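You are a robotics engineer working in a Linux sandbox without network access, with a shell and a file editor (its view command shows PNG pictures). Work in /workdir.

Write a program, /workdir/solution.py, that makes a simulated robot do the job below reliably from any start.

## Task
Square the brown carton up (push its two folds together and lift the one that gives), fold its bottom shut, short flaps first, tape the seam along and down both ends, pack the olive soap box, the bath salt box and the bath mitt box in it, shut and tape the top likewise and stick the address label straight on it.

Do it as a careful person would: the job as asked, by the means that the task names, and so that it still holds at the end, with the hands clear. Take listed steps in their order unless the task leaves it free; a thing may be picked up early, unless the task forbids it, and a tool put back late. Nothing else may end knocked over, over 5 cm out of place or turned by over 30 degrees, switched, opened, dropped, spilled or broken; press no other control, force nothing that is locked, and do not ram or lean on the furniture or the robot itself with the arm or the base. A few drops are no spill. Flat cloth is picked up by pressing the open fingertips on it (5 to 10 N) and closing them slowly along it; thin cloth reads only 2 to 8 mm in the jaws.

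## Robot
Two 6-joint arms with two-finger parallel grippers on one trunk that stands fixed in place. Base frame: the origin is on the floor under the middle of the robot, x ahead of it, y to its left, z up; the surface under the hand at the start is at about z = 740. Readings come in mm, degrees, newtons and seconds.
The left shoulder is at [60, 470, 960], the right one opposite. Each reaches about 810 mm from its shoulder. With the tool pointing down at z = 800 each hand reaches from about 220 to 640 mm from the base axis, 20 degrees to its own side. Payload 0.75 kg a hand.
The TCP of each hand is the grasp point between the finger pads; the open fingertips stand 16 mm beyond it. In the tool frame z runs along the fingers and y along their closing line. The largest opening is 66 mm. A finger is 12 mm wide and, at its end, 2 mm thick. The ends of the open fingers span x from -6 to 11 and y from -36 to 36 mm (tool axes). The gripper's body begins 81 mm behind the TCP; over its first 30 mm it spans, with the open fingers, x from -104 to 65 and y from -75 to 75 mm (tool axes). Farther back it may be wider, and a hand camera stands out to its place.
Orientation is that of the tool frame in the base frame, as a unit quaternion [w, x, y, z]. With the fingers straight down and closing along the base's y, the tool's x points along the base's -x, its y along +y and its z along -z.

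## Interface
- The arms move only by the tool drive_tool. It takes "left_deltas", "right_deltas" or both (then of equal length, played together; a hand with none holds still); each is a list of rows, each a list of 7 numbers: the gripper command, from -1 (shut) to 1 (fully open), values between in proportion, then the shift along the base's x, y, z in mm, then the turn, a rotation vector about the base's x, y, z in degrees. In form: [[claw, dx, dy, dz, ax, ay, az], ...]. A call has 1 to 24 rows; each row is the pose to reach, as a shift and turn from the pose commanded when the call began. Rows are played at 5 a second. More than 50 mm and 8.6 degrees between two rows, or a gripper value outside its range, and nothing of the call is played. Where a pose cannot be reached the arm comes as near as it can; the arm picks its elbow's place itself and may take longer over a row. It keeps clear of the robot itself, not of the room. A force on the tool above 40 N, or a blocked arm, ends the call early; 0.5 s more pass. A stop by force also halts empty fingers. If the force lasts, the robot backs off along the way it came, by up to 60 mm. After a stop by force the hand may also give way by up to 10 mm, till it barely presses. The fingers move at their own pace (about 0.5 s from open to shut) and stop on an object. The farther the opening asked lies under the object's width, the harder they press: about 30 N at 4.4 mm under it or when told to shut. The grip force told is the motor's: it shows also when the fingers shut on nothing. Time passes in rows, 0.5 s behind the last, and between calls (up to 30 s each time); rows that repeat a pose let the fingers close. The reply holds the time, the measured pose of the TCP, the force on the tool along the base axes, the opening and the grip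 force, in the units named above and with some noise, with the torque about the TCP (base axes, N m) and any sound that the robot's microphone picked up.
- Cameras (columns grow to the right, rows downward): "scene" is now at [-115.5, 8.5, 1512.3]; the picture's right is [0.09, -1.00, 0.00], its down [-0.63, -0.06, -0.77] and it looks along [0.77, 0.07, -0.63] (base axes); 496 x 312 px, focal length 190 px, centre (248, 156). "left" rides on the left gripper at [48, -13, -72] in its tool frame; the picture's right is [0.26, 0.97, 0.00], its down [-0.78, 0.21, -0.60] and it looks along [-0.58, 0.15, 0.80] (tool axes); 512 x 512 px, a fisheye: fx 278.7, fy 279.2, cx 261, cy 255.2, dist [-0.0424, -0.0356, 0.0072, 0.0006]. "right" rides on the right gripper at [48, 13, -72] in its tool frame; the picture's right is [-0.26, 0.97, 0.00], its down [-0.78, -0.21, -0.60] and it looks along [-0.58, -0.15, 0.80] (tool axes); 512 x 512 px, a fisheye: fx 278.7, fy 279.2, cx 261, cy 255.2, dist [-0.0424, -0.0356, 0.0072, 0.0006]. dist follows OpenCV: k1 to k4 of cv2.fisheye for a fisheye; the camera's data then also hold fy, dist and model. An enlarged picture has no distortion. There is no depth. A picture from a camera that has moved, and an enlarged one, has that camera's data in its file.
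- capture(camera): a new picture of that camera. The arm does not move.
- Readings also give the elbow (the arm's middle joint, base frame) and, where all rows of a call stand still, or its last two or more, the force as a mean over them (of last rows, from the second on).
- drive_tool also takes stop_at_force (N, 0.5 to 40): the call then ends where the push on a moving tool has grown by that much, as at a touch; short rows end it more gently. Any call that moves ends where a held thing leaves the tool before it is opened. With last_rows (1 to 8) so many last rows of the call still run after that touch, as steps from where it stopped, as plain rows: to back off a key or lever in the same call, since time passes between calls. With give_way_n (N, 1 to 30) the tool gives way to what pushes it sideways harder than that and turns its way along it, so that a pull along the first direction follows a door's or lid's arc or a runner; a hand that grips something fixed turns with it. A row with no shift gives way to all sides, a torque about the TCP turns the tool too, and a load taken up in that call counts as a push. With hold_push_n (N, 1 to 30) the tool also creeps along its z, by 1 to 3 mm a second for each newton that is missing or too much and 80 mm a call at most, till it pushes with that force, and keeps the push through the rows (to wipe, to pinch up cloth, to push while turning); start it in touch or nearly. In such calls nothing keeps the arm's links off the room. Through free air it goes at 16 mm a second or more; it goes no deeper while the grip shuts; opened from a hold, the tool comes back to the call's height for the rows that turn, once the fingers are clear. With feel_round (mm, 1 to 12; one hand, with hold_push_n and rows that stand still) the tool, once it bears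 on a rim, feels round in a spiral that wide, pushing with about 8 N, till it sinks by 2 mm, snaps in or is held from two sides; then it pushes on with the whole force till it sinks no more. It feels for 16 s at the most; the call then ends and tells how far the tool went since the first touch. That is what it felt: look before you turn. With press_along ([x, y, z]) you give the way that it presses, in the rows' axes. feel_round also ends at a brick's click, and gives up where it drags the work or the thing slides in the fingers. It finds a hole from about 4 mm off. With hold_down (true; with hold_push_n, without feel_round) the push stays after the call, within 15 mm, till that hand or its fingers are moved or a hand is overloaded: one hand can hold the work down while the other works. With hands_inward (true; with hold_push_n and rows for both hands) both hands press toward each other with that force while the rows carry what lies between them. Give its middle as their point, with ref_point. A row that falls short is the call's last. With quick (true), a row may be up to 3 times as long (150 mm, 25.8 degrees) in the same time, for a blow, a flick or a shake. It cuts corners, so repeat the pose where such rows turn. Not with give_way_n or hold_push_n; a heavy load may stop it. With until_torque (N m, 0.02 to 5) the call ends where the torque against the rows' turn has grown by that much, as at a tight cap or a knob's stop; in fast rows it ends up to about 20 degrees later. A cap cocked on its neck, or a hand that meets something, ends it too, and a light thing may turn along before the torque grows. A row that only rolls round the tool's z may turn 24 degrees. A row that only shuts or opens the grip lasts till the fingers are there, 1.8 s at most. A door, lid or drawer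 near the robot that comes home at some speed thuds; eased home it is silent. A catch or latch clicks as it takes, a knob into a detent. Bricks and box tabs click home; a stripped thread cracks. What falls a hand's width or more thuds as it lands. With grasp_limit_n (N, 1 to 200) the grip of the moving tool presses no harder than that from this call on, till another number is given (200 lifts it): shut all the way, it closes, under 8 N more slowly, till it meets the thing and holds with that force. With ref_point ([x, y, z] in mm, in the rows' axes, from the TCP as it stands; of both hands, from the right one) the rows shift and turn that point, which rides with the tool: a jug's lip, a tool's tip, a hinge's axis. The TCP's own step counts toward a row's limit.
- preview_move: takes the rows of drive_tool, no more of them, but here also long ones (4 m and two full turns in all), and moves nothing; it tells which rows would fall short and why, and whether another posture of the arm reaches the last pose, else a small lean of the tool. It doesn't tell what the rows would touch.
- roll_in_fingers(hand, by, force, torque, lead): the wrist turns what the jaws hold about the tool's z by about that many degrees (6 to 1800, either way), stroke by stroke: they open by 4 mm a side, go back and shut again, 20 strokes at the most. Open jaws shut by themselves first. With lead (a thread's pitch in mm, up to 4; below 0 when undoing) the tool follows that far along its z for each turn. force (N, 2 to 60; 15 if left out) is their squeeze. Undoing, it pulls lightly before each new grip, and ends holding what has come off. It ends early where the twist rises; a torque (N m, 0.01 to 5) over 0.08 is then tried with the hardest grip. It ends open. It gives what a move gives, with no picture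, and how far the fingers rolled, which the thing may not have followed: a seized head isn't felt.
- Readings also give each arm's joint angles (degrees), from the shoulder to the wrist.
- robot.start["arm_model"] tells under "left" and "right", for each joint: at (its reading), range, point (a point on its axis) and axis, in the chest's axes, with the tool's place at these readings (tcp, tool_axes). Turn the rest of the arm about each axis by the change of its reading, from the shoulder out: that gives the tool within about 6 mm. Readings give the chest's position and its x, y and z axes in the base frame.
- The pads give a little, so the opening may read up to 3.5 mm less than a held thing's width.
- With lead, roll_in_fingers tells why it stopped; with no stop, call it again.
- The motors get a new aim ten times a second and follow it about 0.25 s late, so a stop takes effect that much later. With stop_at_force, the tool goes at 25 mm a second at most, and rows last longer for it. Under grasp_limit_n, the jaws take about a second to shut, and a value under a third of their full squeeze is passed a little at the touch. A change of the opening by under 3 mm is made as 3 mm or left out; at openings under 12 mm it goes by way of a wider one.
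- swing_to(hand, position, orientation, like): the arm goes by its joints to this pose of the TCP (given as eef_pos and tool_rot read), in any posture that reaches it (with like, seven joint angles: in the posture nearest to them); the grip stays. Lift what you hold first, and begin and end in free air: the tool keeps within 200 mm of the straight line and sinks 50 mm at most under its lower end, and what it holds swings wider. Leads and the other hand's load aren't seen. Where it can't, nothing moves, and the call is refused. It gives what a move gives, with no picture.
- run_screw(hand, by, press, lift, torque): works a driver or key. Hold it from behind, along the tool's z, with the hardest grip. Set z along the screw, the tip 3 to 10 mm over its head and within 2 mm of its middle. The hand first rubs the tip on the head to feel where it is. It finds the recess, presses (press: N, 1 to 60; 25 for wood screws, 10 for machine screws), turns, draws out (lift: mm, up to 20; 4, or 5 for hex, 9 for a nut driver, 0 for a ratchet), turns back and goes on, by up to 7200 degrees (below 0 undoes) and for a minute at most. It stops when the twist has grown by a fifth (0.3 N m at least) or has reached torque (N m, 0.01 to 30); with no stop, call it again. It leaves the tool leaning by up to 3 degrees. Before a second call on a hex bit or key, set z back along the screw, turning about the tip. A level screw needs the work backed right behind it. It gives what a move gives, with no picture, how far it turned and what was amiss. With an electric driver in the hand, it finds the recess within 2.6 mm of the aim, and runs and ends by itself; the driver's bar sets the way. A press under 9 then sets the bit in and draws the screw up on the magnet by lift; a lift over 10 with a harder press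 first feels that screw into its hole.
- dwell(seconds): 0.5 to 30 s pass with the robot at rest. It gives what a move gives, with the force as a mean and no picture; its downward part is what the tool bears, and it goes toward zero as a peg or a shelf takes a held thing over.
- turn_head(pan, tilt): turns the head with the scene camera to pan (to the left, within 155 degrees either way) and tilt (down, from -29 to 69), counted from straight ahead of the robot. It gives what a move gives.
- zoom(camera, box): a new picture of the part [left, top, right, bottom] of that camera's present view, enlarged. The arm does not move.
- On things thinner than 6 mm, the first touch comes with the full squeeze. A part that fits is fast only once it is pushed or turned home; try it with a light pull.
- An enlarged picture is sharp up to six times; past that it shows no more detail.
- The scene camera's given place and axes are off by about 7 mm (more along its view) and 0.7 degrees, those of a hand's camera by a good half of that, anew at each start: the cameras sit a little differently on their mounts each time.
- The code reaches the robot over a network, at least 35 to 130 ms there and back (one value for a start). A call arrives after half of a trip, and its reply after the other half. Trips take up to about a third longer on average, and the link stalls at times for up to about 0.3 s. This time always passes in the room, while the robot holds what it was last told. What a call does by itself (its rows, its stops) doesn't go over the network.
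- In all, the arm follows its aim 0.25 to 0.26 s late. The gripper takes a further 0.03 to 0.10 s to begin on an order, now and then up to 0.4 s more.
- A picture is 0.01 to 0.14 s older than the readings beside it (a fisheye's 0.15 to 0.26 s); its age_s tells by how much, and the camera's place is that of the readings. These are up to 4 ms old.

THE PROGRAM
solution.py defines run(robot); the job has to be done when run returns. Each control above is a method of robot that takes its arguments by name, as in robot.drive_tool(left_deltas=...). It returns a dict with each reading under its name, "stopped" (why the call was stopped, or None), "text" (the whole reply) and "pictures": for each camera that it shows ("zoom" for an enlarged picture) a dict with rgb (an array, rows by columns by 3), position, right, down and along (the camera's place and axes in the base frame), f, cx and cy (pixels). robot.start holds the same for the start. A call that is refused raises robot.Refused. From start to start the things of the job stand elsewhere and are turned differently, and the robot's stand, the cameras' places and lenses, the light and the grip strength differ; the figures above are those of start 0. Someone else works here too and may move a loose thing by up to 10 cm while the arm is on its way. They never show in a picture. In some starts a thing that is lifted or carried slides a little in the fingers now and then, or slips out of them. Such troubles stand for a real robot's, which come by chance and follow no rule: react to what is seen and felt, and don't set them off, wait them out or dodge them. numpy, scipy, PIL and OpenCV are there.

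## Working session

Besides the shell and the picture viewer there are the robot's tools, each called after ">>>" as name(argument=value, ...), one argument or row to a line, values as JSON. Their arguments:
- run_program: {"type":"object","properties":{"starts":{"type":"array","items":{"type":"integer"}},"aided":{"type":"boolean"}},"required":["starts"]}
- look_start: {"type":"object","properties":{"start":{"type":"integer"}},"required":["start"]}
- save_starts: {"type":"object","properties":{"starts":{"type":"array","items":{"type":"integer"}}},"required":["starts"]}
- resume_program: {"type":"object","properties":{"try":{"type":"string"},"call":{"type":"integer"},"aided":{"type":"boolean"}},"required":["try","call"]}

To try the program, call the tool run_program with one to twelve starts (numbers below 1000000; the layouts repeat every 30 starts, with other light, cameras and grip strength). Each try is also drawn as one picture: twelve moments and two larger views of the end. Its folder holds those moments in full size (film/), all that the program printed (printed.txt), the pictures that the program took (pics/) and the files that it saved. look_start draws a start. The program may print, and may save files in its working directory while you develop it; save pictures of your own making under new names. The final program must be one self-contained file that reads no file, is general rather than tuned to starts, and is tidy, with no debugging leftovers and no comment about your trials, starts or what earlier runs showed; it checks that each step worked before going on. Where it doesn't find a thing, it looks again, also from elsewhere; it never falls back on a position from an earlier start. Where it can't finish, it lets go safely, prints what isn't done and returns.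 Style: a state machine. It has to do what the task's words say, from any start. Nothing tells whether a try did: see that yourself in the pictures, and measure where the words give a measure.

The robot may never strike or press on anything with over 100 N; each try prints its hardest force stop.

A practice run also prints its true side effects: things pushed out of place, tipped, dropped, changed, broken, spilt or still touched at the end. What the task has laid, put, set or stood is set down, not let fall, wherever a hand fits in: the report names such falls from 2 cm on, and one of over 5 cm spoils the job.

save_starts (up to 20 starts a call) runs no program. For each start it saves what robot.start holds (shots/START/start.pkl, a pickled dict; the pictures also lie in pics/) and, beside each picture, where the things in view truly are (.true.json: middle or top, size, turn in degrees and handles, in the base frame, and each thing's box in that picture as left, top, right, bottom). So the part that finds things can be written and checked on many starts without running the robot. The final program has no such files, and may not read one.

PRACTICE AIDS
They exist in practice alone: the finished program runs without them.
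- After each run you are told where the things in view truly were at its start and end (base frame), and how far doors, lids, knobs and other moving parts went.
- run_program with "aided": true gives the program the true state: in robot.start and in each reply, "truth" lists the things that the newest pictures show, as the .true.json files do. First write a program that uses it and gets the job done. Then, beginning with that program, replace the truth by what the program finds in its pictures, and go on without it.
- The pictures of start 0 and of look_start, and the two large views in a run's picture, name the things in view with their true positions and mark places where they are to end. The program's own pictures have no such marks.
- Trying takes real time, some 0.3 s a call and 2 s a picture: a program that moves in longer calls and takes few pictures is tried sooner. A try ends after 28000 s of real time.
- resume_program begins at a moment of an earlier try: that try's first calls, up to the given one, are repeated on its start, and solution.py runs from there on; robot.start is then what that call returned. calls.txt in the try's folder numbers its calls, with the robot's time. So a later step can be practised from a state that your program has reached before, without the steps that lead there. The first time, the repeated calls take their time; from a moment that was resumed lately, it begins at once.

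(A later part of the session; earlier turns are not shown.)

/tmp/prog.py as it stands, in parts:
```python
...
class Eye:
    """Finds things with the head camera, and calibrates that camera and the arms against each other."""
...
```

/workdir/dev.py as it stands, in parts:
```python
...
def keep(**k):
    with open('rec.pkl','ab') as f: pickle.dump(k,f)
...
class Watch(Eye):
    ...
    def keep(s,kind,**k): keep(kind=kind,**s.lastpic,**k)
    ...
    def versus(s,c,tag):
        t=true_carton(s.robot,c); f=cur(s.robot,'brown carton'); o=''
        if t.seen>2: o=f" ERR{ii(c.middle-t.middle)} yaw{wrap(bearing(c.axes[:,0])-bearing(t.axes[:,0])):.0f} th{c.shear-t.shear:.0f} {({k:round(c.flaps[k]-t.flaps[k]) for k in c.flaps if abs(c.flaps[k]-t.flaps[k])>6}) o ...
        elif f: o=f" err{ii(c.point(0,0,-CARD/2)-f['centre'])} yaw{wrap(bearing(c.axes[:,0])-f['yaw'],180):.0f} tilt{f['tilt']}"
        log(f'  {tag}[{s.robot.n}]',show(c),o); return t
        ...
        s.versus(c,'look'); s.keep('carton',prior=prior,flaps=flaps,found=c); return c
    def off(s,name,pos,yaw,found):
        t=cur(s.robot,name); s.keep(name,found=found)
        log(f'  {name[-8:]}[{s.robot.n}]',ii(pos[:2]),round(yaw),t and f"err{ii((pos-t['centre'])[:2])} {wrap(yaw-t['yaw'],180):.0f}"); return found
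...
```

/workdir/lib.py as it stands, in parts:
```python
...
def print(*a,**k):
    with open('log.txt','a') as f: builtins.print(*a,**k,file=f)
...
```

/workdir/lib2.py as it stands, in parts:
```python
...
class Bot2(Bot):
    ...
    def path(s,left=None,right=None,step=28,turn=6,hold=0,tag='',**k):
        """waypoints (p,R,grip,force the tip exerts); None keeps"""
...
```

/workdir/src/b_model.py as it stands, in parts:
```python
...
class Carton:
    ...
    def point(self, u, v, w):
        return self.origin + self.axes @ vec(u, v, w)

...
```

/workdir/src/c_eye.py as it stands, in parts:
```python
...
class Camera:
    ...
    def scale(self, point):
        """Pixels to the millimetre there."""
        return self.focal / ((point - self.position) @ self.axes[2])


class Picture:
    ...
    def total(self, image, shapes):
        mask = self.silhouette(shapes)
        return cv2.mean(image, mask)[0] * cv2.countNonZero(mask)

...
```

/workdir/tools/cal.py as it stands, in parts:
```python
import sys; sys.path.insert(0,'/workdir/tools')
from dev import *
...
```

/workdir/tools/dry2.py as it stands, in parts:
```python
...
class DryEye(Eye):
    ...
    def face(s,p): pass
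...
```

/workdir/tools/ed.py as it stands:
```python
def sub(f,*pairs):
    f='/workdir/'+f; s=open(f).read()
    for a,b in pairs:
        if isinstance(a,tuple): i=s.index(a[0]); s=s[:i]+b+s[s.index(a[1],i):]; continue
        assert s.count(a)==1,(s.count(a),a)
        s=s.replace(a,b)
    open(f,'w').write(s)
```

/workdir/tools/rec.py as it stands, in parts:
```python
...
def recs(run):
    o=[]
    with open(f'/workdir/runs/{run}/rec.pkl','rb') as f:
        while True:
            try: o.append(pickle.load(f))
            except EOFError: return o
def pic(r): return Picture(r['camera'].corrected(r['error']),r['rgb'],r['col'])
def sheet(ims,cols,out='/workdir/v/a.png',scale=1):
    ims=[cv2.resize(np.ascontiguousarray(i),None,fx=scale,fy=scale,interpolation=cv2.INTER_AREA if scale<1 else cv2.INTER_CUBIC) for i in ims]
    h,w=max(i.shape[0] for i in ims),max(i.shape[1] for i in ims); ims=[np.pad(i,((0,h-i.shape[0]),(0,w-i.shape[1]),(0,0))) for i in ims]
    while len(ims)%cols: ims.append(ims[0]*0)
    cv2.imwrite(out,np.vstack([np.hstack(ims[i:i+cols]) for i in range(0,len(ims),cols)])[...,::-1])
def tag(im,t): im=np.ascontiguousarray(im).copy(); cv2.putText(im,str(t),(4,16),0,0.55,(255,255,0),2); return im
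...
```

```bash
cd /workdir; sed -n 761,1013p src/c_job.py; cat tools/dry2.py tools/dryall.sh tools/brief.sh
```

```text
    def cut_tape(self):
        rig, right, at = self.rig, self.right, self.roller_at
        wall = SEAM + ROLLER_RADIUS
        rig.go(right, at(wall + 28, -TAPE_END - 5, 54), at(wall + 45, -TAPE_END, 30), at(wall + 50, 60, 0), step=10)
        rig.go(right, at(SEAM - 60, 60, -20), self.gun_ready(), step=20)
        return "return_gun"

    def lay_gun_down(self):
        rig, right, gun = self.rig, self.right, self.gun
        rig.go(right, self.gun_lifted(), step=20)
        rig.go(right, gun.tipped(65, 25), gun.tipped(65), step=10)
        rig.go(right, *(gun.tipped(angle) for angle in np.linspace(60, 0, 7)), step=12, swivel=5)
        rig.relax(right)
        rig.grip(right, jaws(50))
        self.held = None
        rig.shift(right, -60 * right.aim.rot[:, 2], step=14)
        rig.shift(right, 60 * EZ)

    def return_gun(self):
        self.rig.relax(self.left)
        self.rig.shift(self.left, 40 * EZ - 50 * self.left.aim.rot[:, 2], step=14)
        self.lay_gun_down()
        self.stand_back(self.carton, *self.long_flaps)
        if min(self.carton.flaps[flap] for flap in self.long_flaps) < 75:
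            raise Trouble("the tape does not hold the flaps")
        return "check_tape"

    def check_tape(self):
        """The seam and the near end are judged by sight; the far end, which is hidden, was judged by ear."""
        top, run, across = self.seam
        task = f"tape the {END_NAMES[self.end]}"
        path = [top + along * run for along in range(-90, 91, 15)] + [top + SEAM / 2 * run - down * EZ for down in (12, 22, 32)]
        if not self.eye.is_taped(top, np.array(path), across):
            if self.attempt < 3:
                return "take_gun"
            self.doubtful.append(task)
        self.tick(task)
        self.review = "review_turn" if self.end == BOTTOM else "take_label"
        return "turn_over" if self.end == BOTTOM else "take_label"

    # ------------------------------------------------------------ packing

    def turn_over(self):
        """Both hands squeeze the long walls near the open end, lift the carton and roll it over between them."""
        rig, carton = self.rig, self.carton
        _, run, across = self.seam
        start, high = carton.middle - SQUEEZE_OFFSET * EZ, TABLE + 170

        def route(inward, spot, swing, roll):
            def pose(share, height, clear=0.0, force=SQUEEZE, dip=8):
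                toward = turn(EZ, share * swing) @ inward
                rot = rolled(tool_along(cos(dip) * toward - sin(dip) * EZ, np.cross(EZ, toward)), (share - 0.5) * roll * (inward @ across))
                centre = np.append((start + share * (spot - start))[:2], height)
                return tip_at(centre - toward * (WIDTH / 2 + CARD + clear), rot, force * toward, SHUT)

            up, down, low, steep = start[2], TABLE + HEIGHT / 2 + SQUEEZE_OFFSET + 8, 13, 26
            return [pose(0, up + 90, 28, 0, steep), pose(0, up, 18, 0, steep), pose(0, up, 0, 0, low), pose(0, up, dip=low),
                    pose(0, up + 20, dip=low), *(pose(share, high) for share in np.linspace(0, 1, 16)),
                    pose(1, down + 14, dip=low), pose(1, down, dip=low), pose(1, down, 0, 0, low),
                    pose(1, down + 5, 20, 0, steep), pose(1, down + 110, 28, 0, steep)]

        def plans():
            for least_room in (18, 10, 2):
                for (spot, direction), roll in itertools.product(self.lane.turning_places(), (180, -180)):
                    swing = wrap(direction - bearing(run), 180)
                    routes = {self.left: route(-across, spot, swing, roll), self.right: route(across, spot, swing, roll)}
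                    if min(self.lane.room(aims[-4:-1]) for aims in routes.values()) > least_room:
                        signs = {arm: next((sign for sign in (1, -1) if arm.least_bend(aims, sign) > LEAST_BEND), 0)
                                 for arm, aims in routes.items()}
                        if all(signs.values()):
                            yield spot, swing, routes, signs
            raise Trouble("the carton cannot be turned over where it stands")

        spot, swing, routes, signs = next(plans())
        print("  turn to", spot, swing + bearing(run), [round(self.lane.room(aims[1:4])) for aims in routes.values()], [round(self.lane.room(aims[-4:-1])) for aims in routes.values()])
        for arm, aims in routes.items():
            rig.swing(arm, aims[0], signs[arm])
        self.confirm_carton()

        def part(first, last, **options):
            rig.move({arm: aims[first:last] for arm, aims in routes.items()}, **options)

        part(1, 2, step=16)
        rig.settle(*rig.arms, tolerance=2)
        part(2, 4, step=5, pause=1)
        self.held = "load", rig.arms
        part(4, 6, step=10, swivel=3)
        note(self, "lifted")
        part(6, 13, step=14)
        note(self, "half")
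        part(13, -4, step=14)
        note(self, "over")
        part(-4, -2, step=4, pause=1)
        self.held = None
        part(-2, None, step=14)
        self.end = TOP
        self.stand_back(carton.standing(spot, bearing(run) + swing, bottom_up=False))
        return "place_carton"

    def pack(self):
        """Take the next box by its top, so that the hand need not go down between the flaps, and set it in."""
        rig, left = self.rig, self.left
        box = self.eye.box(self.boxes_left[0])
        top, run, across = self.seam
        length, thickness, height = box.kind.size
        outward = unit((box.top - left.shoulder) * (1, 1, 0))
        along = heading(box.yaw) * np.sign(heading(box.yaw) @ outward)
        spot = box.top - GRIP_DEPTH * EZ + (length - 55) / 3 * along

        def pitched(direction, pitch, bank, away):
            return turn(direction, bank * np.sign(np.cross(EZ, direction) @ away)) @ tool(bearing(direction), pitch)

        above, grasp = choose(left, ([tip_at(spot + 45 * EZ, rot, grip=OPEN), tip_at(spot, rot)]
                                     for pitch, bank in PICK_TILTS for rot in [pitched(along, pitch, bank, outward)]))
        self.arrive(left, above, 60)
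        if norm(self.eye.box(box.kind).top - box.top) > 9:
            raise Trouble(f"the {box.kind.name} is not where it was")
        rig.go(left, grasp, step=10)
        rig.settle(left, tolerance=2)
        rig.grip(left, SHUT, grasp_limit_n=BOX_SQUEEZE)
        if not thickness - 5 < left.width < thickness + 4:
            raise Trouble(f"the {box.kind.name} is not between the fingers")

        def over_slot(z, aside, pitch, bank):
            point = self.carton.middle - box.kind.slot * run - aside * across
            return tip_at(np.append(point[:2], z), pitched(-across, pitch, bank, -run), 1.5 * EZ)

        rim, floor = top[2] + FLAP + 3, TABLE + 2 * CARD + height - GRIP_DEPTH
        high, = choose(left, ([over_slot(rim + height + 2, 16 - pitch / 2, pitch, bank)] for pitch, bank in CARRY_TILTS))
        low, = choose(left, ([over_slot(rim - 68, 20, pitch, bank)] for pitch, bank in box.kind.tilts), easy=50)
        beside = replace(high, pos=high.pos + 150 * across)
        self.held = "load", [left]
        rig.go(left, tip_at(spot + 20 * EZ, grasp.rot, 1.5 * EZ), step=8)
        lifted = tip_at(spot + 85 * EZ - 25 * outward, grasp.rot, 1.5 * EZ)
        midway = (lifted.pos + beside.pos) / 2 + 25 * EZ
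        rig.go(left, lifted, Aim(midway, tool(bearing(midway - left.shoulder), 20)), beside, high, step=22)
        rig.go(left, low, step=10, swivel=3)
        rig.settle(left, tolerance=2)
        while left.aim.pos[2] + TIP > floor - 5 and left.lag[2] > -6:
            rig.shift(left, -7 * EZ, step=3.5)
        note_box(self, box)
        print("  set down", left.tip[2] - floor, left.width)
        rig.relax(left)
        rig.grip(left, jaws(thickness + 12), grasp_limit_n=200)
        self.held = None
        rig.go(left, *(replace(aim, load=NO_LOAD) for aim in (low, high, beside)), step=16, swivel=4)
        note_box(self, box)
        self.tick(f"pack the {box.kind.name}")
        self.stand_back(self.carton)
        return "place_carton"

    # ------------------------------------------------------------ labelling

    def label_place(self):
        """Where the label belongs: on the near flap, along the seam."""
        top, run, across = self.seam
        return Label(top - (WIDTH / 4 + 1) * across + np.clip(top[0] - 380, -28, 28) * run, -run)

    def take_label(self):
        """Pinch the end that stands out from the feeder and draw the label off."""
        rig, right = self.rig, self.right
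        label, place = self.eye.label(), self.label_place()

        def taking(grasp):
            pinch, back = label.pinched(grasp), -label.along
            return [Aim(pinch.pos + 28 * back + 6 * EZ, pinch.rot, jaws(22), NO_LOAD), Aim(pinch.pos),
                    Aim(pinch.pos + 30 * back + 10 * EZ), Aim(pinch.pos + 72 * back + 45 * EZ), Aim(pinch.pos + 62 * back + 110 * EZ)]

        def laying(grasp):
            laid = place.pinched(grasp)
            return [replace(laid, pos=laid.pos + 90 * EZ), laid, Aim(laid.pos - 25 * place.along + 8 * EZ)]

        def easiest(route, aside, roll):
            options = [((pitch, aside, roll), sign) for pitch in LABEL_PITCHES for sign in (1, -1)]
            return max(((min(right.least_bend(route(grasp), sign), EASY_BEND), grasp, sign) for grasp, sign in options), key=lambda o: o[0])

        (bend, grasp, sign), (bend_laid, self.label_grasp, self.label_sign) = max(
            ((easiest(taking, aside, roll), easiest(laying, aside, roll)) for aside in LABEL_ASIDES for roll in (90, -90)),
            key=lambda plan: min(plan[0][0], plan[1][0]))
        if min(bend, bend_laid) < LEAST_BEND:
            raise Trouble("the label is out of reach")
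        before, pinch, *off, high = taking(grasp)
        print(grasp, sign, self.label_grasp, self.label_sign)
        rig.swing(right, replace(before, pos=before.pos + 70 * EZ), sign)
        rig.go(right, before)
        rig.settle(right, tolerance=1.5)
        rig.go(right, pinch, step=8)
        rig.settle(right, tolerance=1.5)
        note_label(self)
        rig.grip(right, SHUT)
        note_label(self)
        rig.go(right, *off, step=6)
        note_label(self)
        rig.go(right, high, step=16)
        note_label(self)
        return "lay_label"

    def lay_label(self):
        rig, left, right = self.rig, self.left, self.right
        top, run, across = self.seam
        place = self.label_place()
        laid = place.pinched(self.label_grasp)
        rig.swing(right, replace(laid, pos=laid.pos + 90 * EZ), self.label_sign)
        rig.settle(right, tolerance=1.5)
        note_label(self)
        rig.go(right, Aim(laid.pos + 45 * EZ + 8 * place.along), step=8)
        note_label(self)
        rig.go(right, Aim(laid.pos + 25 * EZ + 3 * place.along), Aim(laid.pos + 6 * EZ), step=4)
        note_label(self)
        return "press_label"

    def press_label(self):
        """The left hand pins the far end while the right one lets go."""
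        rig, left, right = self.rig, self.left, self.right
        top, run, across = self.seam
        place = self.label_place()
        spot = place.middle + 22 * place.along + 8 * across
        above, on = choose(left, ([tip_at(spot + 40 * EZ, rot, grip=jaws(24)), tip_at(spot + 2 * EZ, rot, -6 * EZ)]
                                  for lean in (45, 35, 52, 58, 64) for sideways in (0, -7, -13, 7, -19)
                                  for rot in [tool_leaning(-across, lean, sideways, closing=run)]), beside=(right, [right.aim]))
        self.arrive(left, above, 50)
        rig.go(left, on, step=6, pause=1)
        note_label(self)
        rig.grip(right, jaws(10))
        rig.shift(right, -25 * place.along + 3 * EZ, step=3)
        note_label(self)
        rig.shift(right, 70 * EZ)
        rig.go(left, replace(above, load=NO_LOAD))
        self.park(left)
        return "smooth_label"

    def smooth_label(self):
        rig, right = self.rig, self.right
        place = self.label_place()
        spots = [place.middle + along * place.along for along in (-36, -12, 12, 36)]
        closing = np.cross(EZ, place.along)
        dabs = choose(right, ([tip_at(spot + height * EZ, rot, -force * EZ, jaws(30)) for spot in spots for height, force in ((14, 0), (1, 7), (14, 0))]
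                              for tilt, roll in ((0, 0), (0, 180), (6, 0)) for rot in [rolled(tool_leaning(closing, tilt), roll)]))
        self.arrive(right, dabs[0], 60)
        rig.go(right, *dabs, step=7)
        self.withdraw(right, 50, 30)
        self.park(right)
        note_label(self)
        self.tick("stick the label on")
        return "finish"


def run(robot):
    job = Job(robot)
    while job.state:
        job.step()

"""kinematic dry run of the src/ program over starts: dry2.py start.. (U=state to stop at, V=1 to print the log)"""
import sys,os,pickle,glob,json; sys.path.insert(0,'/workdir')
import tempfile; os.chdir(tempfile.mkdtemp())
from dev import *
import dev
class Fake:
    class Refused(Exception): pass
    def __init__(s,st): s.start=st; s.rig=None
    def __getattr__(s,n):
        def f(**k):
            for key in ('left_deltas','right_deltas'):
                p=np.zeros(7)
                for r in k.get(key,[]):
                    if norm(np.array(r[1:4])-p[1:4])>50 or norm(turn_between(turn_by(p[4:]),turn_by(r[4:])))>8.6: log('!! ROW TOO LONG',key,np.round(np.array(r)-p,1))
                    p=np.array(r)
            r=dict(s.start,text='',stopped=None,truth=[]); r['pictures']=dict(s.start['pictures'],zoom=s.start['pictures']['scene']); return r
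        return f
orig=Arm.read; cur=[]
def read(a,reply):
    if a.aim is None: return orig(a,reply)
    a.pos,a.rot,a.joints=a.aim.pos,a.aim.rot,a.planned; a.width=(a.aim.grip+1)*33 if a.aim.grip>-1 else (20 if a.side=='right' and a.pos[1]<-150 and a.pos[2]<800 else 3.0)
    if cur and cur[0].state=='pack' and a.aim.grip==-1: a.width=(cur[0].boxes_left or BOXES)[0].size[1]-1
    a.reading=(*a.as_sent(a.planned),a.planned-a.offset)
    a.worst=min(getattr(a,'worst',99),np.minimum(a.planned-JOINT_LOW,JOINT_HIGH-a.planned).min())
Arm.read=read
def td(j,arm,point,rot,table=0): j.rig.go(arm,tip_at(point,rot)); return point[2]
Job.touch_down=td
class DryEye(Eye):
    def carton(s,prior,*f): return replace(prior,shear=90) if prior.shear>80 else prior
    def face(s,p): pass
    def is_raised(s,c,f): return c.flaps[f]<-20
    def sight_hand(s,a): pass
    def calibrate(s):
        if not s.error.any():
            s.error+=1; r=np.random.default_rng(st_no+1000*int(os.environ.get('SEED',0)))
            for a in s.rig.arms: a.offset=r.normal(size=6)*OFFSET_SPREAD*float(os.environ.get('OFF',0))
        return [20,20]
    def flat_carton(s):
        T=s.robot.truth; yaw=T['brown carton inside']['yaw']; c=vec(*T['brown carton back wall']['centre'])-140*heading(yaw); return Carton(vec(*c[:2],TABLE+CARD),turn(EZ,yaw))
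    def gun(s): t=s.robot.truth['red tape gun']; return Gun(vec(*t['centre']),turn(EZ,t['yaw']))
    def box(s,kind): t=s.robot.truth[kind.name]; return Box(kind,vec(*t['centre'][:2],t['foot_top_z'][1]),t['yaw'])
    def label(s): t=s.robot.truth['address label']; return Label(vec(*t['centre']),heading(t['yaw']+90))
    def lane(s): return Lane(EDGE[st_no],{5:545,11:595}.get(st_no,EDGE[st_no]+425),s.rig.left.read_short(WORK_MIDDLE),s.gun(),[s.box(k) for k in BOXES])
Tap.last=None
M.note=M.note_box=M.note_label=M.note_gun=lambda *a:None
def grid(x,y,z): return np.array([(a,b,c) for a in x for b in y for c in z],float)
L=np.linspace
def hand_points(arm,aim):
    h=(aim.grip+1)*16.5 if aim.grip>-1 else 0; sg=arm.sign
    P=[grid((-6-t*20,6+t*24),(-h-2-t*32,-h,h,h+2+t*32),(-97*t,)) for t in L(0,1,7)]
    P+=[grid(L(-28,28,3),L(-66,66,7),(-97,-135)),grid(L(-104,-55,3),(-22,0,22),(-97,-145)),grid((38,65),(0,26*sg),(-80,-105)),grid((-35,0,35),(-35,0,35),(-160,-190,-216))]
    return aim.pos+(np.vstack(P)+(0,0,TIP))@aim.rot.T
GUNP=np.vstack([[ROLL+52.5*heading(a)+z*EZ for a in range(0,360,20) for z in(-26,26)],grid(L(-153,-35,5),(-29,-7),(-15,15)),grid((125,150),(-63,-25),(-29,26))])
def boxdist(P,c,size,yaw):
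    q=np.abs((P-c)@turn(EZ,yaw))-np.asarray(size)/2; return np.min(np.linalg.norm(np.maximum(q,0),axis=1)+np.minimum(q.max(1),0))
def obstacles(j):
    T=j.rig.robot.truth; o={}
    for k in BOXES:
        if k in j.boxes_left: t=T[k.name]; o[k.name[-8:-4]]=lambda P,t=t:boxdist(P,vec(*t['centre']),t['size'],t['yaw'])
    g=T['red tape gun']; G=turn(EZ,g['yaw']); gc=vec(*g['centre'])
    def gun(P):
        Q=(P-gc)@G; r=np.maximum(np.hypot(*(Q-ROLL)[:,:2].T)-52.5,np.abs(Q[:,2])-29).min()
        return min(r,boxdist(Q,vec(-94,-18,0),(118,22,30),0),boxdist(Q,vec(120,-35,0),(60,56,58),0))
    o['gun']=gun; l=T['address label']; o['feed']=lambda P:boxdist(P,vec(*l['centre'][:2],777)+38*heading(l['yaw']+90),(120,118,75),l['yaw'])
    f=[t for k,t in T.items() if t.get('size',[0])[0]==420]; f=f[0] if f else dict(centre=(j.lane.back+96 if j.lane else 800,0,0),yaw=-90,size=(900,))
    def leaf(P):
        Q=(P-vec(*f['centre'][:2],740))@turn(EZ,f['yaw']+90); return np.maximum.reduce([(-96+Q[:,2]*0.364-Q[:,0])*0.94,np.abs(Q[:,1])-f['size'][0]/2,Q[:,2]-265]).min()
    o['leaf']=leaf; return o
def check(tag,P,skip=()):
    for k,f in obstacles(cur[0]).items():
        if k not in skip:
            key=tag+'>'+k; d=f(P); low[key]=min(low.get(key,999),d)
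            if d<6 and os.environ.get('V'): log('   near',key,round(d),'tip',ii(P[:4].mean(0)),'pt',ii(min(P,key=lambda p:f(p[None]))))
def carton_points(c):
    P=[]
    for w in range(4):
        m,a,n=c.wall_frame(w); P+=[m+a*i+c.axes[:,1]*k+n*CARD for i in L(-.5,.5,9) for k in L(-48,48,4)]
        for e in (BOTTOM,TOP):
            h,a,o,n=c.flap_frame((w,e)); P+=[h+a*i+o*k+n*CARD for i in L(-.5,.5,9) for k in (35,70)]
    return np.array(P)
adv=Arm.advance; low={}
def advance(a,aim,q=None):
    r=adv(a,aim,q); k=a.side[0]; low[k]=min(low.get(k,999),a.planned[2]); low['gap']=min(low.get('gap',999),trunk_gap(aim))
    if cur:
        j=cur[0]; held=k=='r' and j.gun is not None and ('tape' in j.state or 'gun' in j.state)
        P=hand_points(a,aim); check(k,P,['gun']*held+['feed']*(j.state=='take_label')+([(j.boxes_left or BOXES)[0].name[-8:-4]] if j.state=='pack' else []))
        low[k+'>table']=min(low.get(k+'>table',999),P[28+28:,2].min()-740)
        o=j.left if k=='r' else j.right; low['hands']=min(low.get('hands',999),np.linalg.norm(P[:,None]-hand_points(o,o.aim),axis=2).min())
        if held and j.gun.hand_pos is not None and aim.grip==-1:
            G=aim.rot@j.gun.hand_rot.T; Q=aim.pos+(GUNP-j.gun.hand_pos)@G.T; check('G',Q,['gun'])
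            if 'gun' in j.state: low['G>carton']=min(low.get('G>carton',999),np.linalg.norm(Q[:,None]-j.cp,axis=2).min())
        if 'gun' in j.state and k=='r': low['r>carton']=min(low.get('r>carton',999),np.linalg.norm(P[:,None]-j.cp,axis=2).min())
    return r
Arm.advance=advance
swg=Rig.swing
def swing(rig,arm,aim,flex_sign=1):
    q0=arm.planned; swg(rig,arm,aim,flex_sign); q1=arm.planned; j=cur[0]
    if j.carton is None: return
    C=carton_points(j.carton); ds=[]
    for t in L(0,1,25):
        p,r,ax,pts=arm.chain(q0+t*(q1-q0)); P=hand_points(arm,Aim(p,r,arm.aim.grip))
        F=np.array([pts[2]+k*(pts[3]-pts[2]) for k in L(0,1,10)])
        ds.append(min(np.linalg.norm(P[:,None]-C,axis=2).min(),np.linalg.norm(F[:,None]-C,axis=2).min()-40))
        if 0<t<1: check('S'+arm.side[0],P)
    k='S'+arm.side[0]+('p' if norm(arm.aim.pos-PARKED[arm.side])<30 else 'h')+'>C'
    if min(ds)<min(30,ds[0]-2,ds[-1]-2): low[k+f'({min(ds):.0f}@{np.argmin(ds)})']=0
Rig.swing=swing
stp=Job.step
def step(j):
    cur[:]=[j]; low.clear(); name=j.state; j.cp=carton_points(j.carton) if j.carton else None; stp(j)
    if name not in('survey','calibrate'): check('C',carton_points(j.carton))
    if name=='square': check('C',carton_points(replace(j.carton,shear=135)))
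    bad=[f'{k}{v:.0f}' for k,v in low.items() if v<(3 if k=='gap' else 7 if len(k)>1 else 55 if k=='r' and ('gun' in name or 'tape' in name) else 48)]
    if bad: log('!!',name,*bad)
Job.step=step
ch=M.choose
def choose(arm,routes,**k):
    routes=list(routes)
    try: return ch(arm,routes,**k)
    except Trouble:
        log('offset',arm.offset)
        for r in routes[:int(os.environ.get('NR',8))]:
            why(arm,r[:1]+r[1:][-int(os.environ.get("NL",2)):],beside=k.get('beside'))
        raise
M.choose=choose
for st_no in map(int,sys.argv[1:]):
    open('log.txt','w').close()
    st=pickle.load(open(f'/workdir/shots/{st_no}/start.pkl','rb')); st['truth']=json.load(open(f'/workdir/shots/{st_no}/all.json'))
    job=go(Fake(st),eye=DryEye,until=os.environ.get('U'),most=0)
    Z=open('log.txt').read().strip().split('\n')
    if os.environ.get('V'): print('\n'.join(Z))
    else: print(st_no,[l for l in Z if l.startswith('==')][-1],*[l[2:200]+';' for l in Z if l.startswith(('!!',os.environ.get('P','!!')))][:12])
#!/bin/bash
cd /workdir; OMP_NUM_THREADS=1 python3 tools/dry2.py $(seq 0 14) > /tmp/d1 & OMP_NUM_THREADS=1 python3 tools/dry2.py $(seq 15 29) > /tmp/d2; wait; cat /tmp/d1 /tmp/d2 | sed 's/== None @[0-9]*//' | cut -c1-400
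#!/bin/bash
# brief.sh RUN [tail] : compact logs of a multi-start run
cd /workdir; for d in runs/$1_start*; do echo; echo "--- $d"; cat $d/log.txt | grep -vE "${X:-^  (look|wide|soap box|salt box|mitt box|tape gun|lane|calib|shadow|pushed|carried|over|held|label|ss label|short|turn to)}" | cut -c1-${W:-150} | awk '/^==/{last=$2 $3; n++; printf "%s ", last; next} {print}' | sed -E 's/^([a-z_]+@[0-9]+ )+([a-z_]+@[0-9]+ )/\2/' | tail -${2:-40}; done; echo
```

```bash
cd /workdir; cat > /tmp/e2.py <<'EOF'
import sys; sys.path.insert(0,'/workdir/tools')
from ed import sub
sub('dev.py',("    def off(s,name","""    def glimpse(s,prior,*flaps):
        c=Eye.glimpse(s,prior,*flaps); s.versus(c,'glim' if c is not prior else 'BLIND'); s.keep('glimpse',prior=prior,flaps=flaps,found=c); return c
    def is_taped(s,*a): r=Eye.is_taped(s,*a); s.keep('tape',args=a,found=r); return r
    def off(s,name"""))
sub('tools/dry2.py',("    def face(s,p): pass","""    def face(s,p): pass
    def glimpse(s,prior,*f): return prior
    def is_taped(s,*a): return True
    def gun_pivot(s,*a): return 0"""),("text='',stopped","text='rip',stopped"))
EOF
python3 /tmp/e2.py; cat tools/ed.py; OFF=1 tools/dryall.sh
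```

```text
def sub(f,*pairs):
    f='/workdir/'+f; s=open(f).read()
    for a,b in pairs:
        if isinstance(a,tuple): i=s.index(a[0]); s=s[:i]+b+s[s.index(a[1],i):]; continue
        assert s.count(a)==1,(s.count(a),a)
        s=s.replace(a,b)
    open(f,'w').write(s)
0   raise_flap r>table6;  smooth_label Srh>C(29@18)0;
1 
2 
3 
4   hand_over r>gun-3;
5 == recover @39  slide_flat C>leaf-4;  slide_flat C>leaf-4;  raise flap: the work is out of the left arm's reach;  raise_flap C>leaf-4;
6   take_gun gap1;  return_gun gap1;  take_gun gap1;  return_gun gap1;
7   return_gun r>carton6;
8   take_gun G>feed4;  return_gun G>feed4;  take_gun G>feed4;  return_gun G>feed4;
9   square l42;
10   raise_flap r>table6;  fold_short_flaps r48;
11   fold_short_flaps r48;
12   turn_over l>mitt4;
13 
14 
15 
16 
17 
18 
19 
20 
21   tape_last_end r53;
22 
23 
24   fold_short_flaps r46;  fold_near_flap Srh>C(22@12)0;  take_gun r54;  tape_last_end r53;  cut_tape r54;  hand_over r>gun4;  smooth_label Srh>C(23@21)0;
25 
26 
27   fold_short_flaps r45;  fold_near_flap Srh>C(22@12)0;  take_gun r53;  tape_last_end r53;  cut_tape r53;  hand_over r>gun4;  smooth_label Srh>C(23@21)0;
28 
29   open_carton r>gun6;
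```

```bash
cd /workdir; cat tools/rec.py; for d in runs/07[2-9]_start*; do n=$(grep -c "label\[" $d/log.txt); [ "$n" != "0" ] && echo $d $n; done; grep -h "label" runs/077_start*/log.txt | head -40 | cut -c1-170
```

```text
"""rec.py: load records of a run"""
import sys,pickle,glob; sys.path.insert(0,'/workdir')
from dev import *
import builtins; print=builtins.print
def recs(run):
    o=[]
    with open(f'/workdir/runs/{run}/rec.pkl','rb') as f:
        while True:
            try: o.append(pickle.load(f))
            except EOFError: return o
def pic(r): return Picture(r['camera'].corrected(r['error']),r['rgb'],r['col'])
def sheet(ims,cols,out='/workdir/v/a.png',scale=1):
    ims=[cv2.resize(np.ascontiguousarray(i),None,fx=scale,fy=scale,interpolation=cv2.INTER_AREA if scale<1 else cv2.INTER_CUBIC) for i in ims]
    h,w=max(i.shape[0] for i in ims),max(i.shape[1] for i in ims); ims=[np.pad(i,((0,h-i.shape[0]),(0,w-i.shape[1]),(0,0))) for i in ims]
    while len(ims)%cols: ims.append(ims[0]*0)
    cv2.imwrite(out,np.vstack([np.hstack(ims[i:i+cols]) for i in range(0,len(ims),cols)])[...,::-1])
def tag(im,t): im=np.ascontiguousarray(im).copy(); cv2.putText(im,str(t),(4,16),0,0.55,(255,255,0),2); return im
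def draw(im,cam,faces,col=(0,255,0)):
    for f in faces: cv2.polylines(im,[np.round(16*cam.project(f)).astype(np.int32)],True,col,1,cv2.LINE_AA,4)
    return im
runs/072_start3 11
runs/077_start12 5
runs/078_start9
== take_label @640
  ss label[642] (409,-484) -68 err(4,-1) -1
  label[646] (405,-483,815) yaw -67.0 tilt 0 [814.0, 816.0] tip (380,-497,815) w 21.8 place (310,29,840) -100
  label[648] (407,-482,823) yaw -67.0 tilt 0 [815.0, 831.0] tip (382,-496,822) w 0.4 place (310,29,840) -100
  label[650] (331,-511,840) yaw -67.0 tilt 40 [811.0, 868.0] tip (313,-523,859) w 0.1 place (310,29,840) -100
  label[652] (341,-508,906) yaw -67.0 tilt 39 [878.0, 934.0] tip (322,-520,925) w 0.1 place (310,29,840) -100
== lay_label @652
!! lay label: a move was stopped (it found no way there; nothing moved)
!! Not done: square the carton up, fold the bottom shut, tape the bottom, pack the olive soap box, pack the bath salt box, pack the bath mitt box, fold the top shut, tapegrep: runs/078_start9/log.txt: No such file or directory
```

```bash
cd /workdir; grep -h "label" runs/072_start3/log.txt | cut -c1-170; cat > /tmp/l.py <<'EOF'
import sys; sys.path.insert(0,'/workdir/tools')
from rec import *
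ims=[]
for run in ('072_start3','077_start12'):
    try: R=recs(run)
    except Exception as e: print(run,e); continue
    for r in R:
        if r['kind']=='held label': ims.append(tag(r['rgb'],f"{run} {r['call']}"))
print(len(ims),ims[0].shape); sheet(ims,4,scale=0.6)
EOF
python3 /tmp/l.py
```

```text
== take_label @457
  ss label[459] (474,-554) -70 err(-1,-2) -2
  label[463] (475,-552,815) yaw -69.0 tilt 0 [814.0, 816.0] tip (444,-564,815) w 21.7 place (360,-22,843) -118
  label[465] (477,-551,823) yaw -69.0 tilt 0 [815.0, 831.0] tip (448,-564,822) w 0.1 place (360,-22,843) -118
  label[467] (399,-579,839) yaw -70.0 tilt 40 [810.0, 867.0] tip (376,-589,858) w 0.1 place (360,-22,843) -118
  label[469] (409,-576,905) yaw -70.0 tilt 39 [877.0, 933.0] tip (385,-586,924) w 0.1 place (360,-22,843) -118
== lay_label @469
  label[475] (350,-15,911) yaw -118.0 tilt 48 [878.0, 944.0] tip (331,-9,933) w 0.1 place (360,-22,843) -118
  label[477] (359,-21,870) yaw -118.0 tilt 42 [840.0, 900.0] tip (338,-13,890) w 0.1 place (360,-22,843) -118
  label[479] (359,-21,850) yaw -118.0 tilt 2 [840.0, 861.0] tip (332,-10,850) w 0.1 place (360,-22,843) -118
== press_label @479
  label[483] (359,-21,850) yaw -118.0 tilt 0 [839.0, 860.0] tip (332,-9,850) w 0.1 place (360,-22,843) -118
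  label[486] (356,-19,841) yaw -118.0 tilt 0 [839.0, 842.0] tip (310,3,853) w 10.2 place (360,-22,843) -118
== smooth_label @489
  label[496] (356,-19,840) yaw -118.0 tilt 0 [839.0, 841.0] tip (250,-649,1084) w 30.2 place (360,-22,843) -118
14 (312, 496, 3)
```

View /workdir/v/a.png

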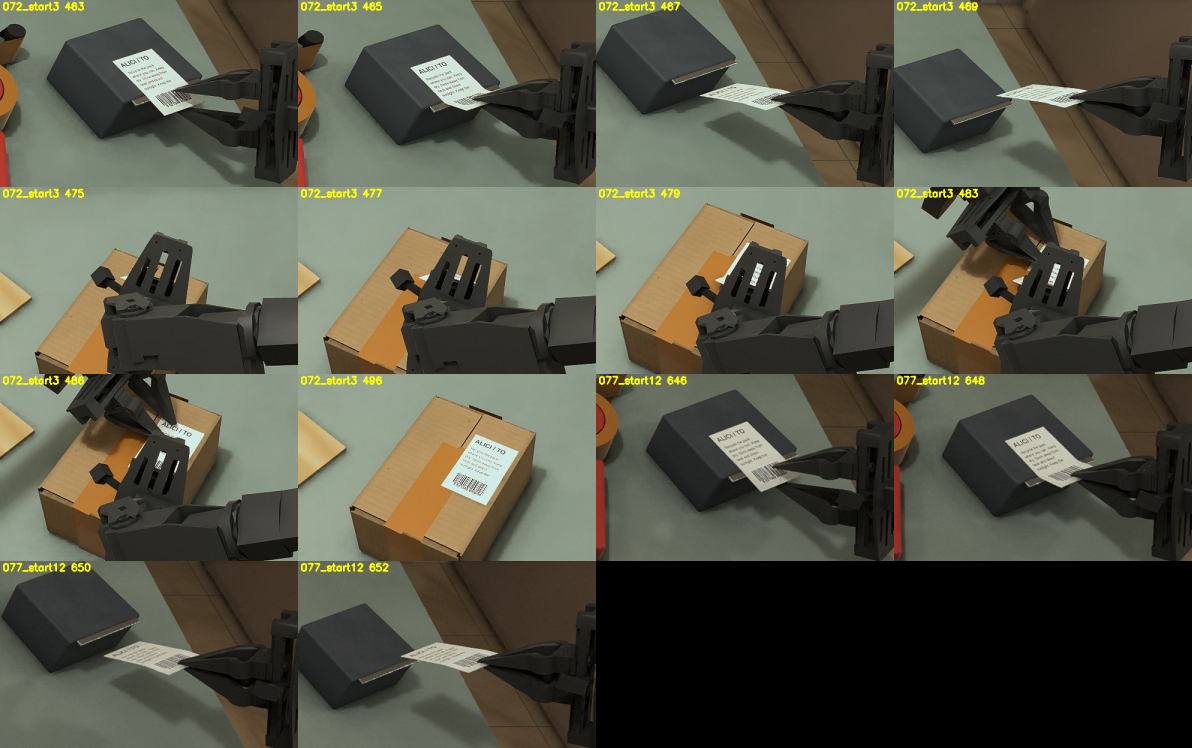

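```bash
cd /workdir; grep -hE "box\[.*slot|set down" runs/07[27]_start*/log.txt | cut -c1-170; cat > /tmp/l.py <<'EOF'
import sys; sys.path.insert(0,'/workdir/tools')
from rec import *
ims=[]
for run in ('072_start3','077_start12','077_start9','077_start38'):
    try: R=recs(run)
    except Exception as e: print(run,e); continue
    for i,r in enumerate(R):
        if r['kind']=='packed' and R[i-1]['kind']=='packed':
            r=R[i+1]; p=pic(r); c=r['found']; 
            inside=np.array([c.point(u,v,w) for u in(-100,100) for v in (0,48) for w in (0,140)])
            print(run,r['call'],[round(p.total(p.colours[k.colour],[inside])/p.camera.scale(c.middle)**2) for k in BOXES])
            ims.append(tag(r['rgb'],f"{run} {r['call']}"))
print(len(ims),ims[0].shape); sheet(ims,3,scale=0.7)
EOF
python3 /tmp/l.py
```

```text
  box[304] slot,w (-2,-9) [744.0, 800.0] yaw 1 tilt 0
  box[309] slot,w (-2,-8) [744.0, 800.0] yaw 1 tilt 0
  box[331] slot,w (55,-15) [751.0, 825.0] yaw 1 tilt 11
  box[336] slot,w (64,-16) [747.0, 813.0] yaw 1 tilt 0
  box[357] slot,w (-49,-6) [757.0, 826.0] yaw 1 tilt 10
  box[362] slot,w (-53,-7) [747.0, 809.0] yaw 0 tilt 0
  box[324] slot,w (0,-12) [744.0, 800.0] yaw 0 tilt 0
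  set down -6.425928614348436 35.9
  box[329] slot,w (0,-12) [744.0, 800.0] yaw 0 tilt 0
  box[352] slot,w (57,-14) [748.0, 821.0] yaw 0 tilt 11
  set down 5.396539954706213 41.4
  box[357] slot,w (66,-14) [747.0, 813.0] yaw 0 tilt 0
  box[382] slot,w (-49,-8) [753.0, 823.0] yaw 1 tilt 10
  set down 11.0307914708427 28.9
  box[387] slot,w (-54,-8) [747.0, 809.0] yaw 0 tilt 0
  box[389] slot,w (-5,-11) [744.0, 800.0] yaw 2 tilt 0
  set down -7.6371575867566435 35.8
  box[394] slot,w (-4,-11) [744.0, 800.0] yaw 2 tilt 0
  box[416] slot,w (52,-17) [752.0, 826.0] yaw 2 tilt 11
  set down 5.873736249620606 41.4
  box[421] slot,w (58,-17) [747.0, 813.0] yaw 2 tilt 0
  box[445] slot,w (-52,-6) [758.0, 826.0] yaw 0 tilt 10
  set down 10.269345851511275 28.8
  box[449] slot,w (-58,-7) [747.0, 809.0] yaw 2 tilt 0
  box[396] slot,w (-5,-16) [743.0, 800.0] yaw 0 tilt 0
  set down -6.204607339339873 35.9
  box[400] slot,w (-5,-16) [744.0, 800.0] yaw 0 tilt 0
  box[427] slot,w (53,-17) [747.0, 822.0] yaw -1 tilt 15
  set down 3.5309129740346634 41.4
  box[431] slot,w (62,-18) [747.0, 813.0] yaw -1 tilt 0
  box[455] slot,w (-52,-6) [757.0, 826.0] yaw 0 tilt 10
  set down 9.137455077158279 29.1
  box[460] slot,w (-54,-7) [747.0, 809.0] yaw -1 tilt 0
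072_start3 311 [1828, 4, 0]
072_start3 338 [1874, 3076, 0]
072_start3 364 [1997, 3104, 972]
077_start12 331 [1845, 1, 0]
077_start12 359 [1897, 3460, 0]
077_start12 389 [2126, 3534, 856]
077_start9 402 [1786, 60, 0]
077_start9 433 [1832, 3202, 0]
077_start9 462 [1847, 3268, 820]
9 (312, 496, 3)
```

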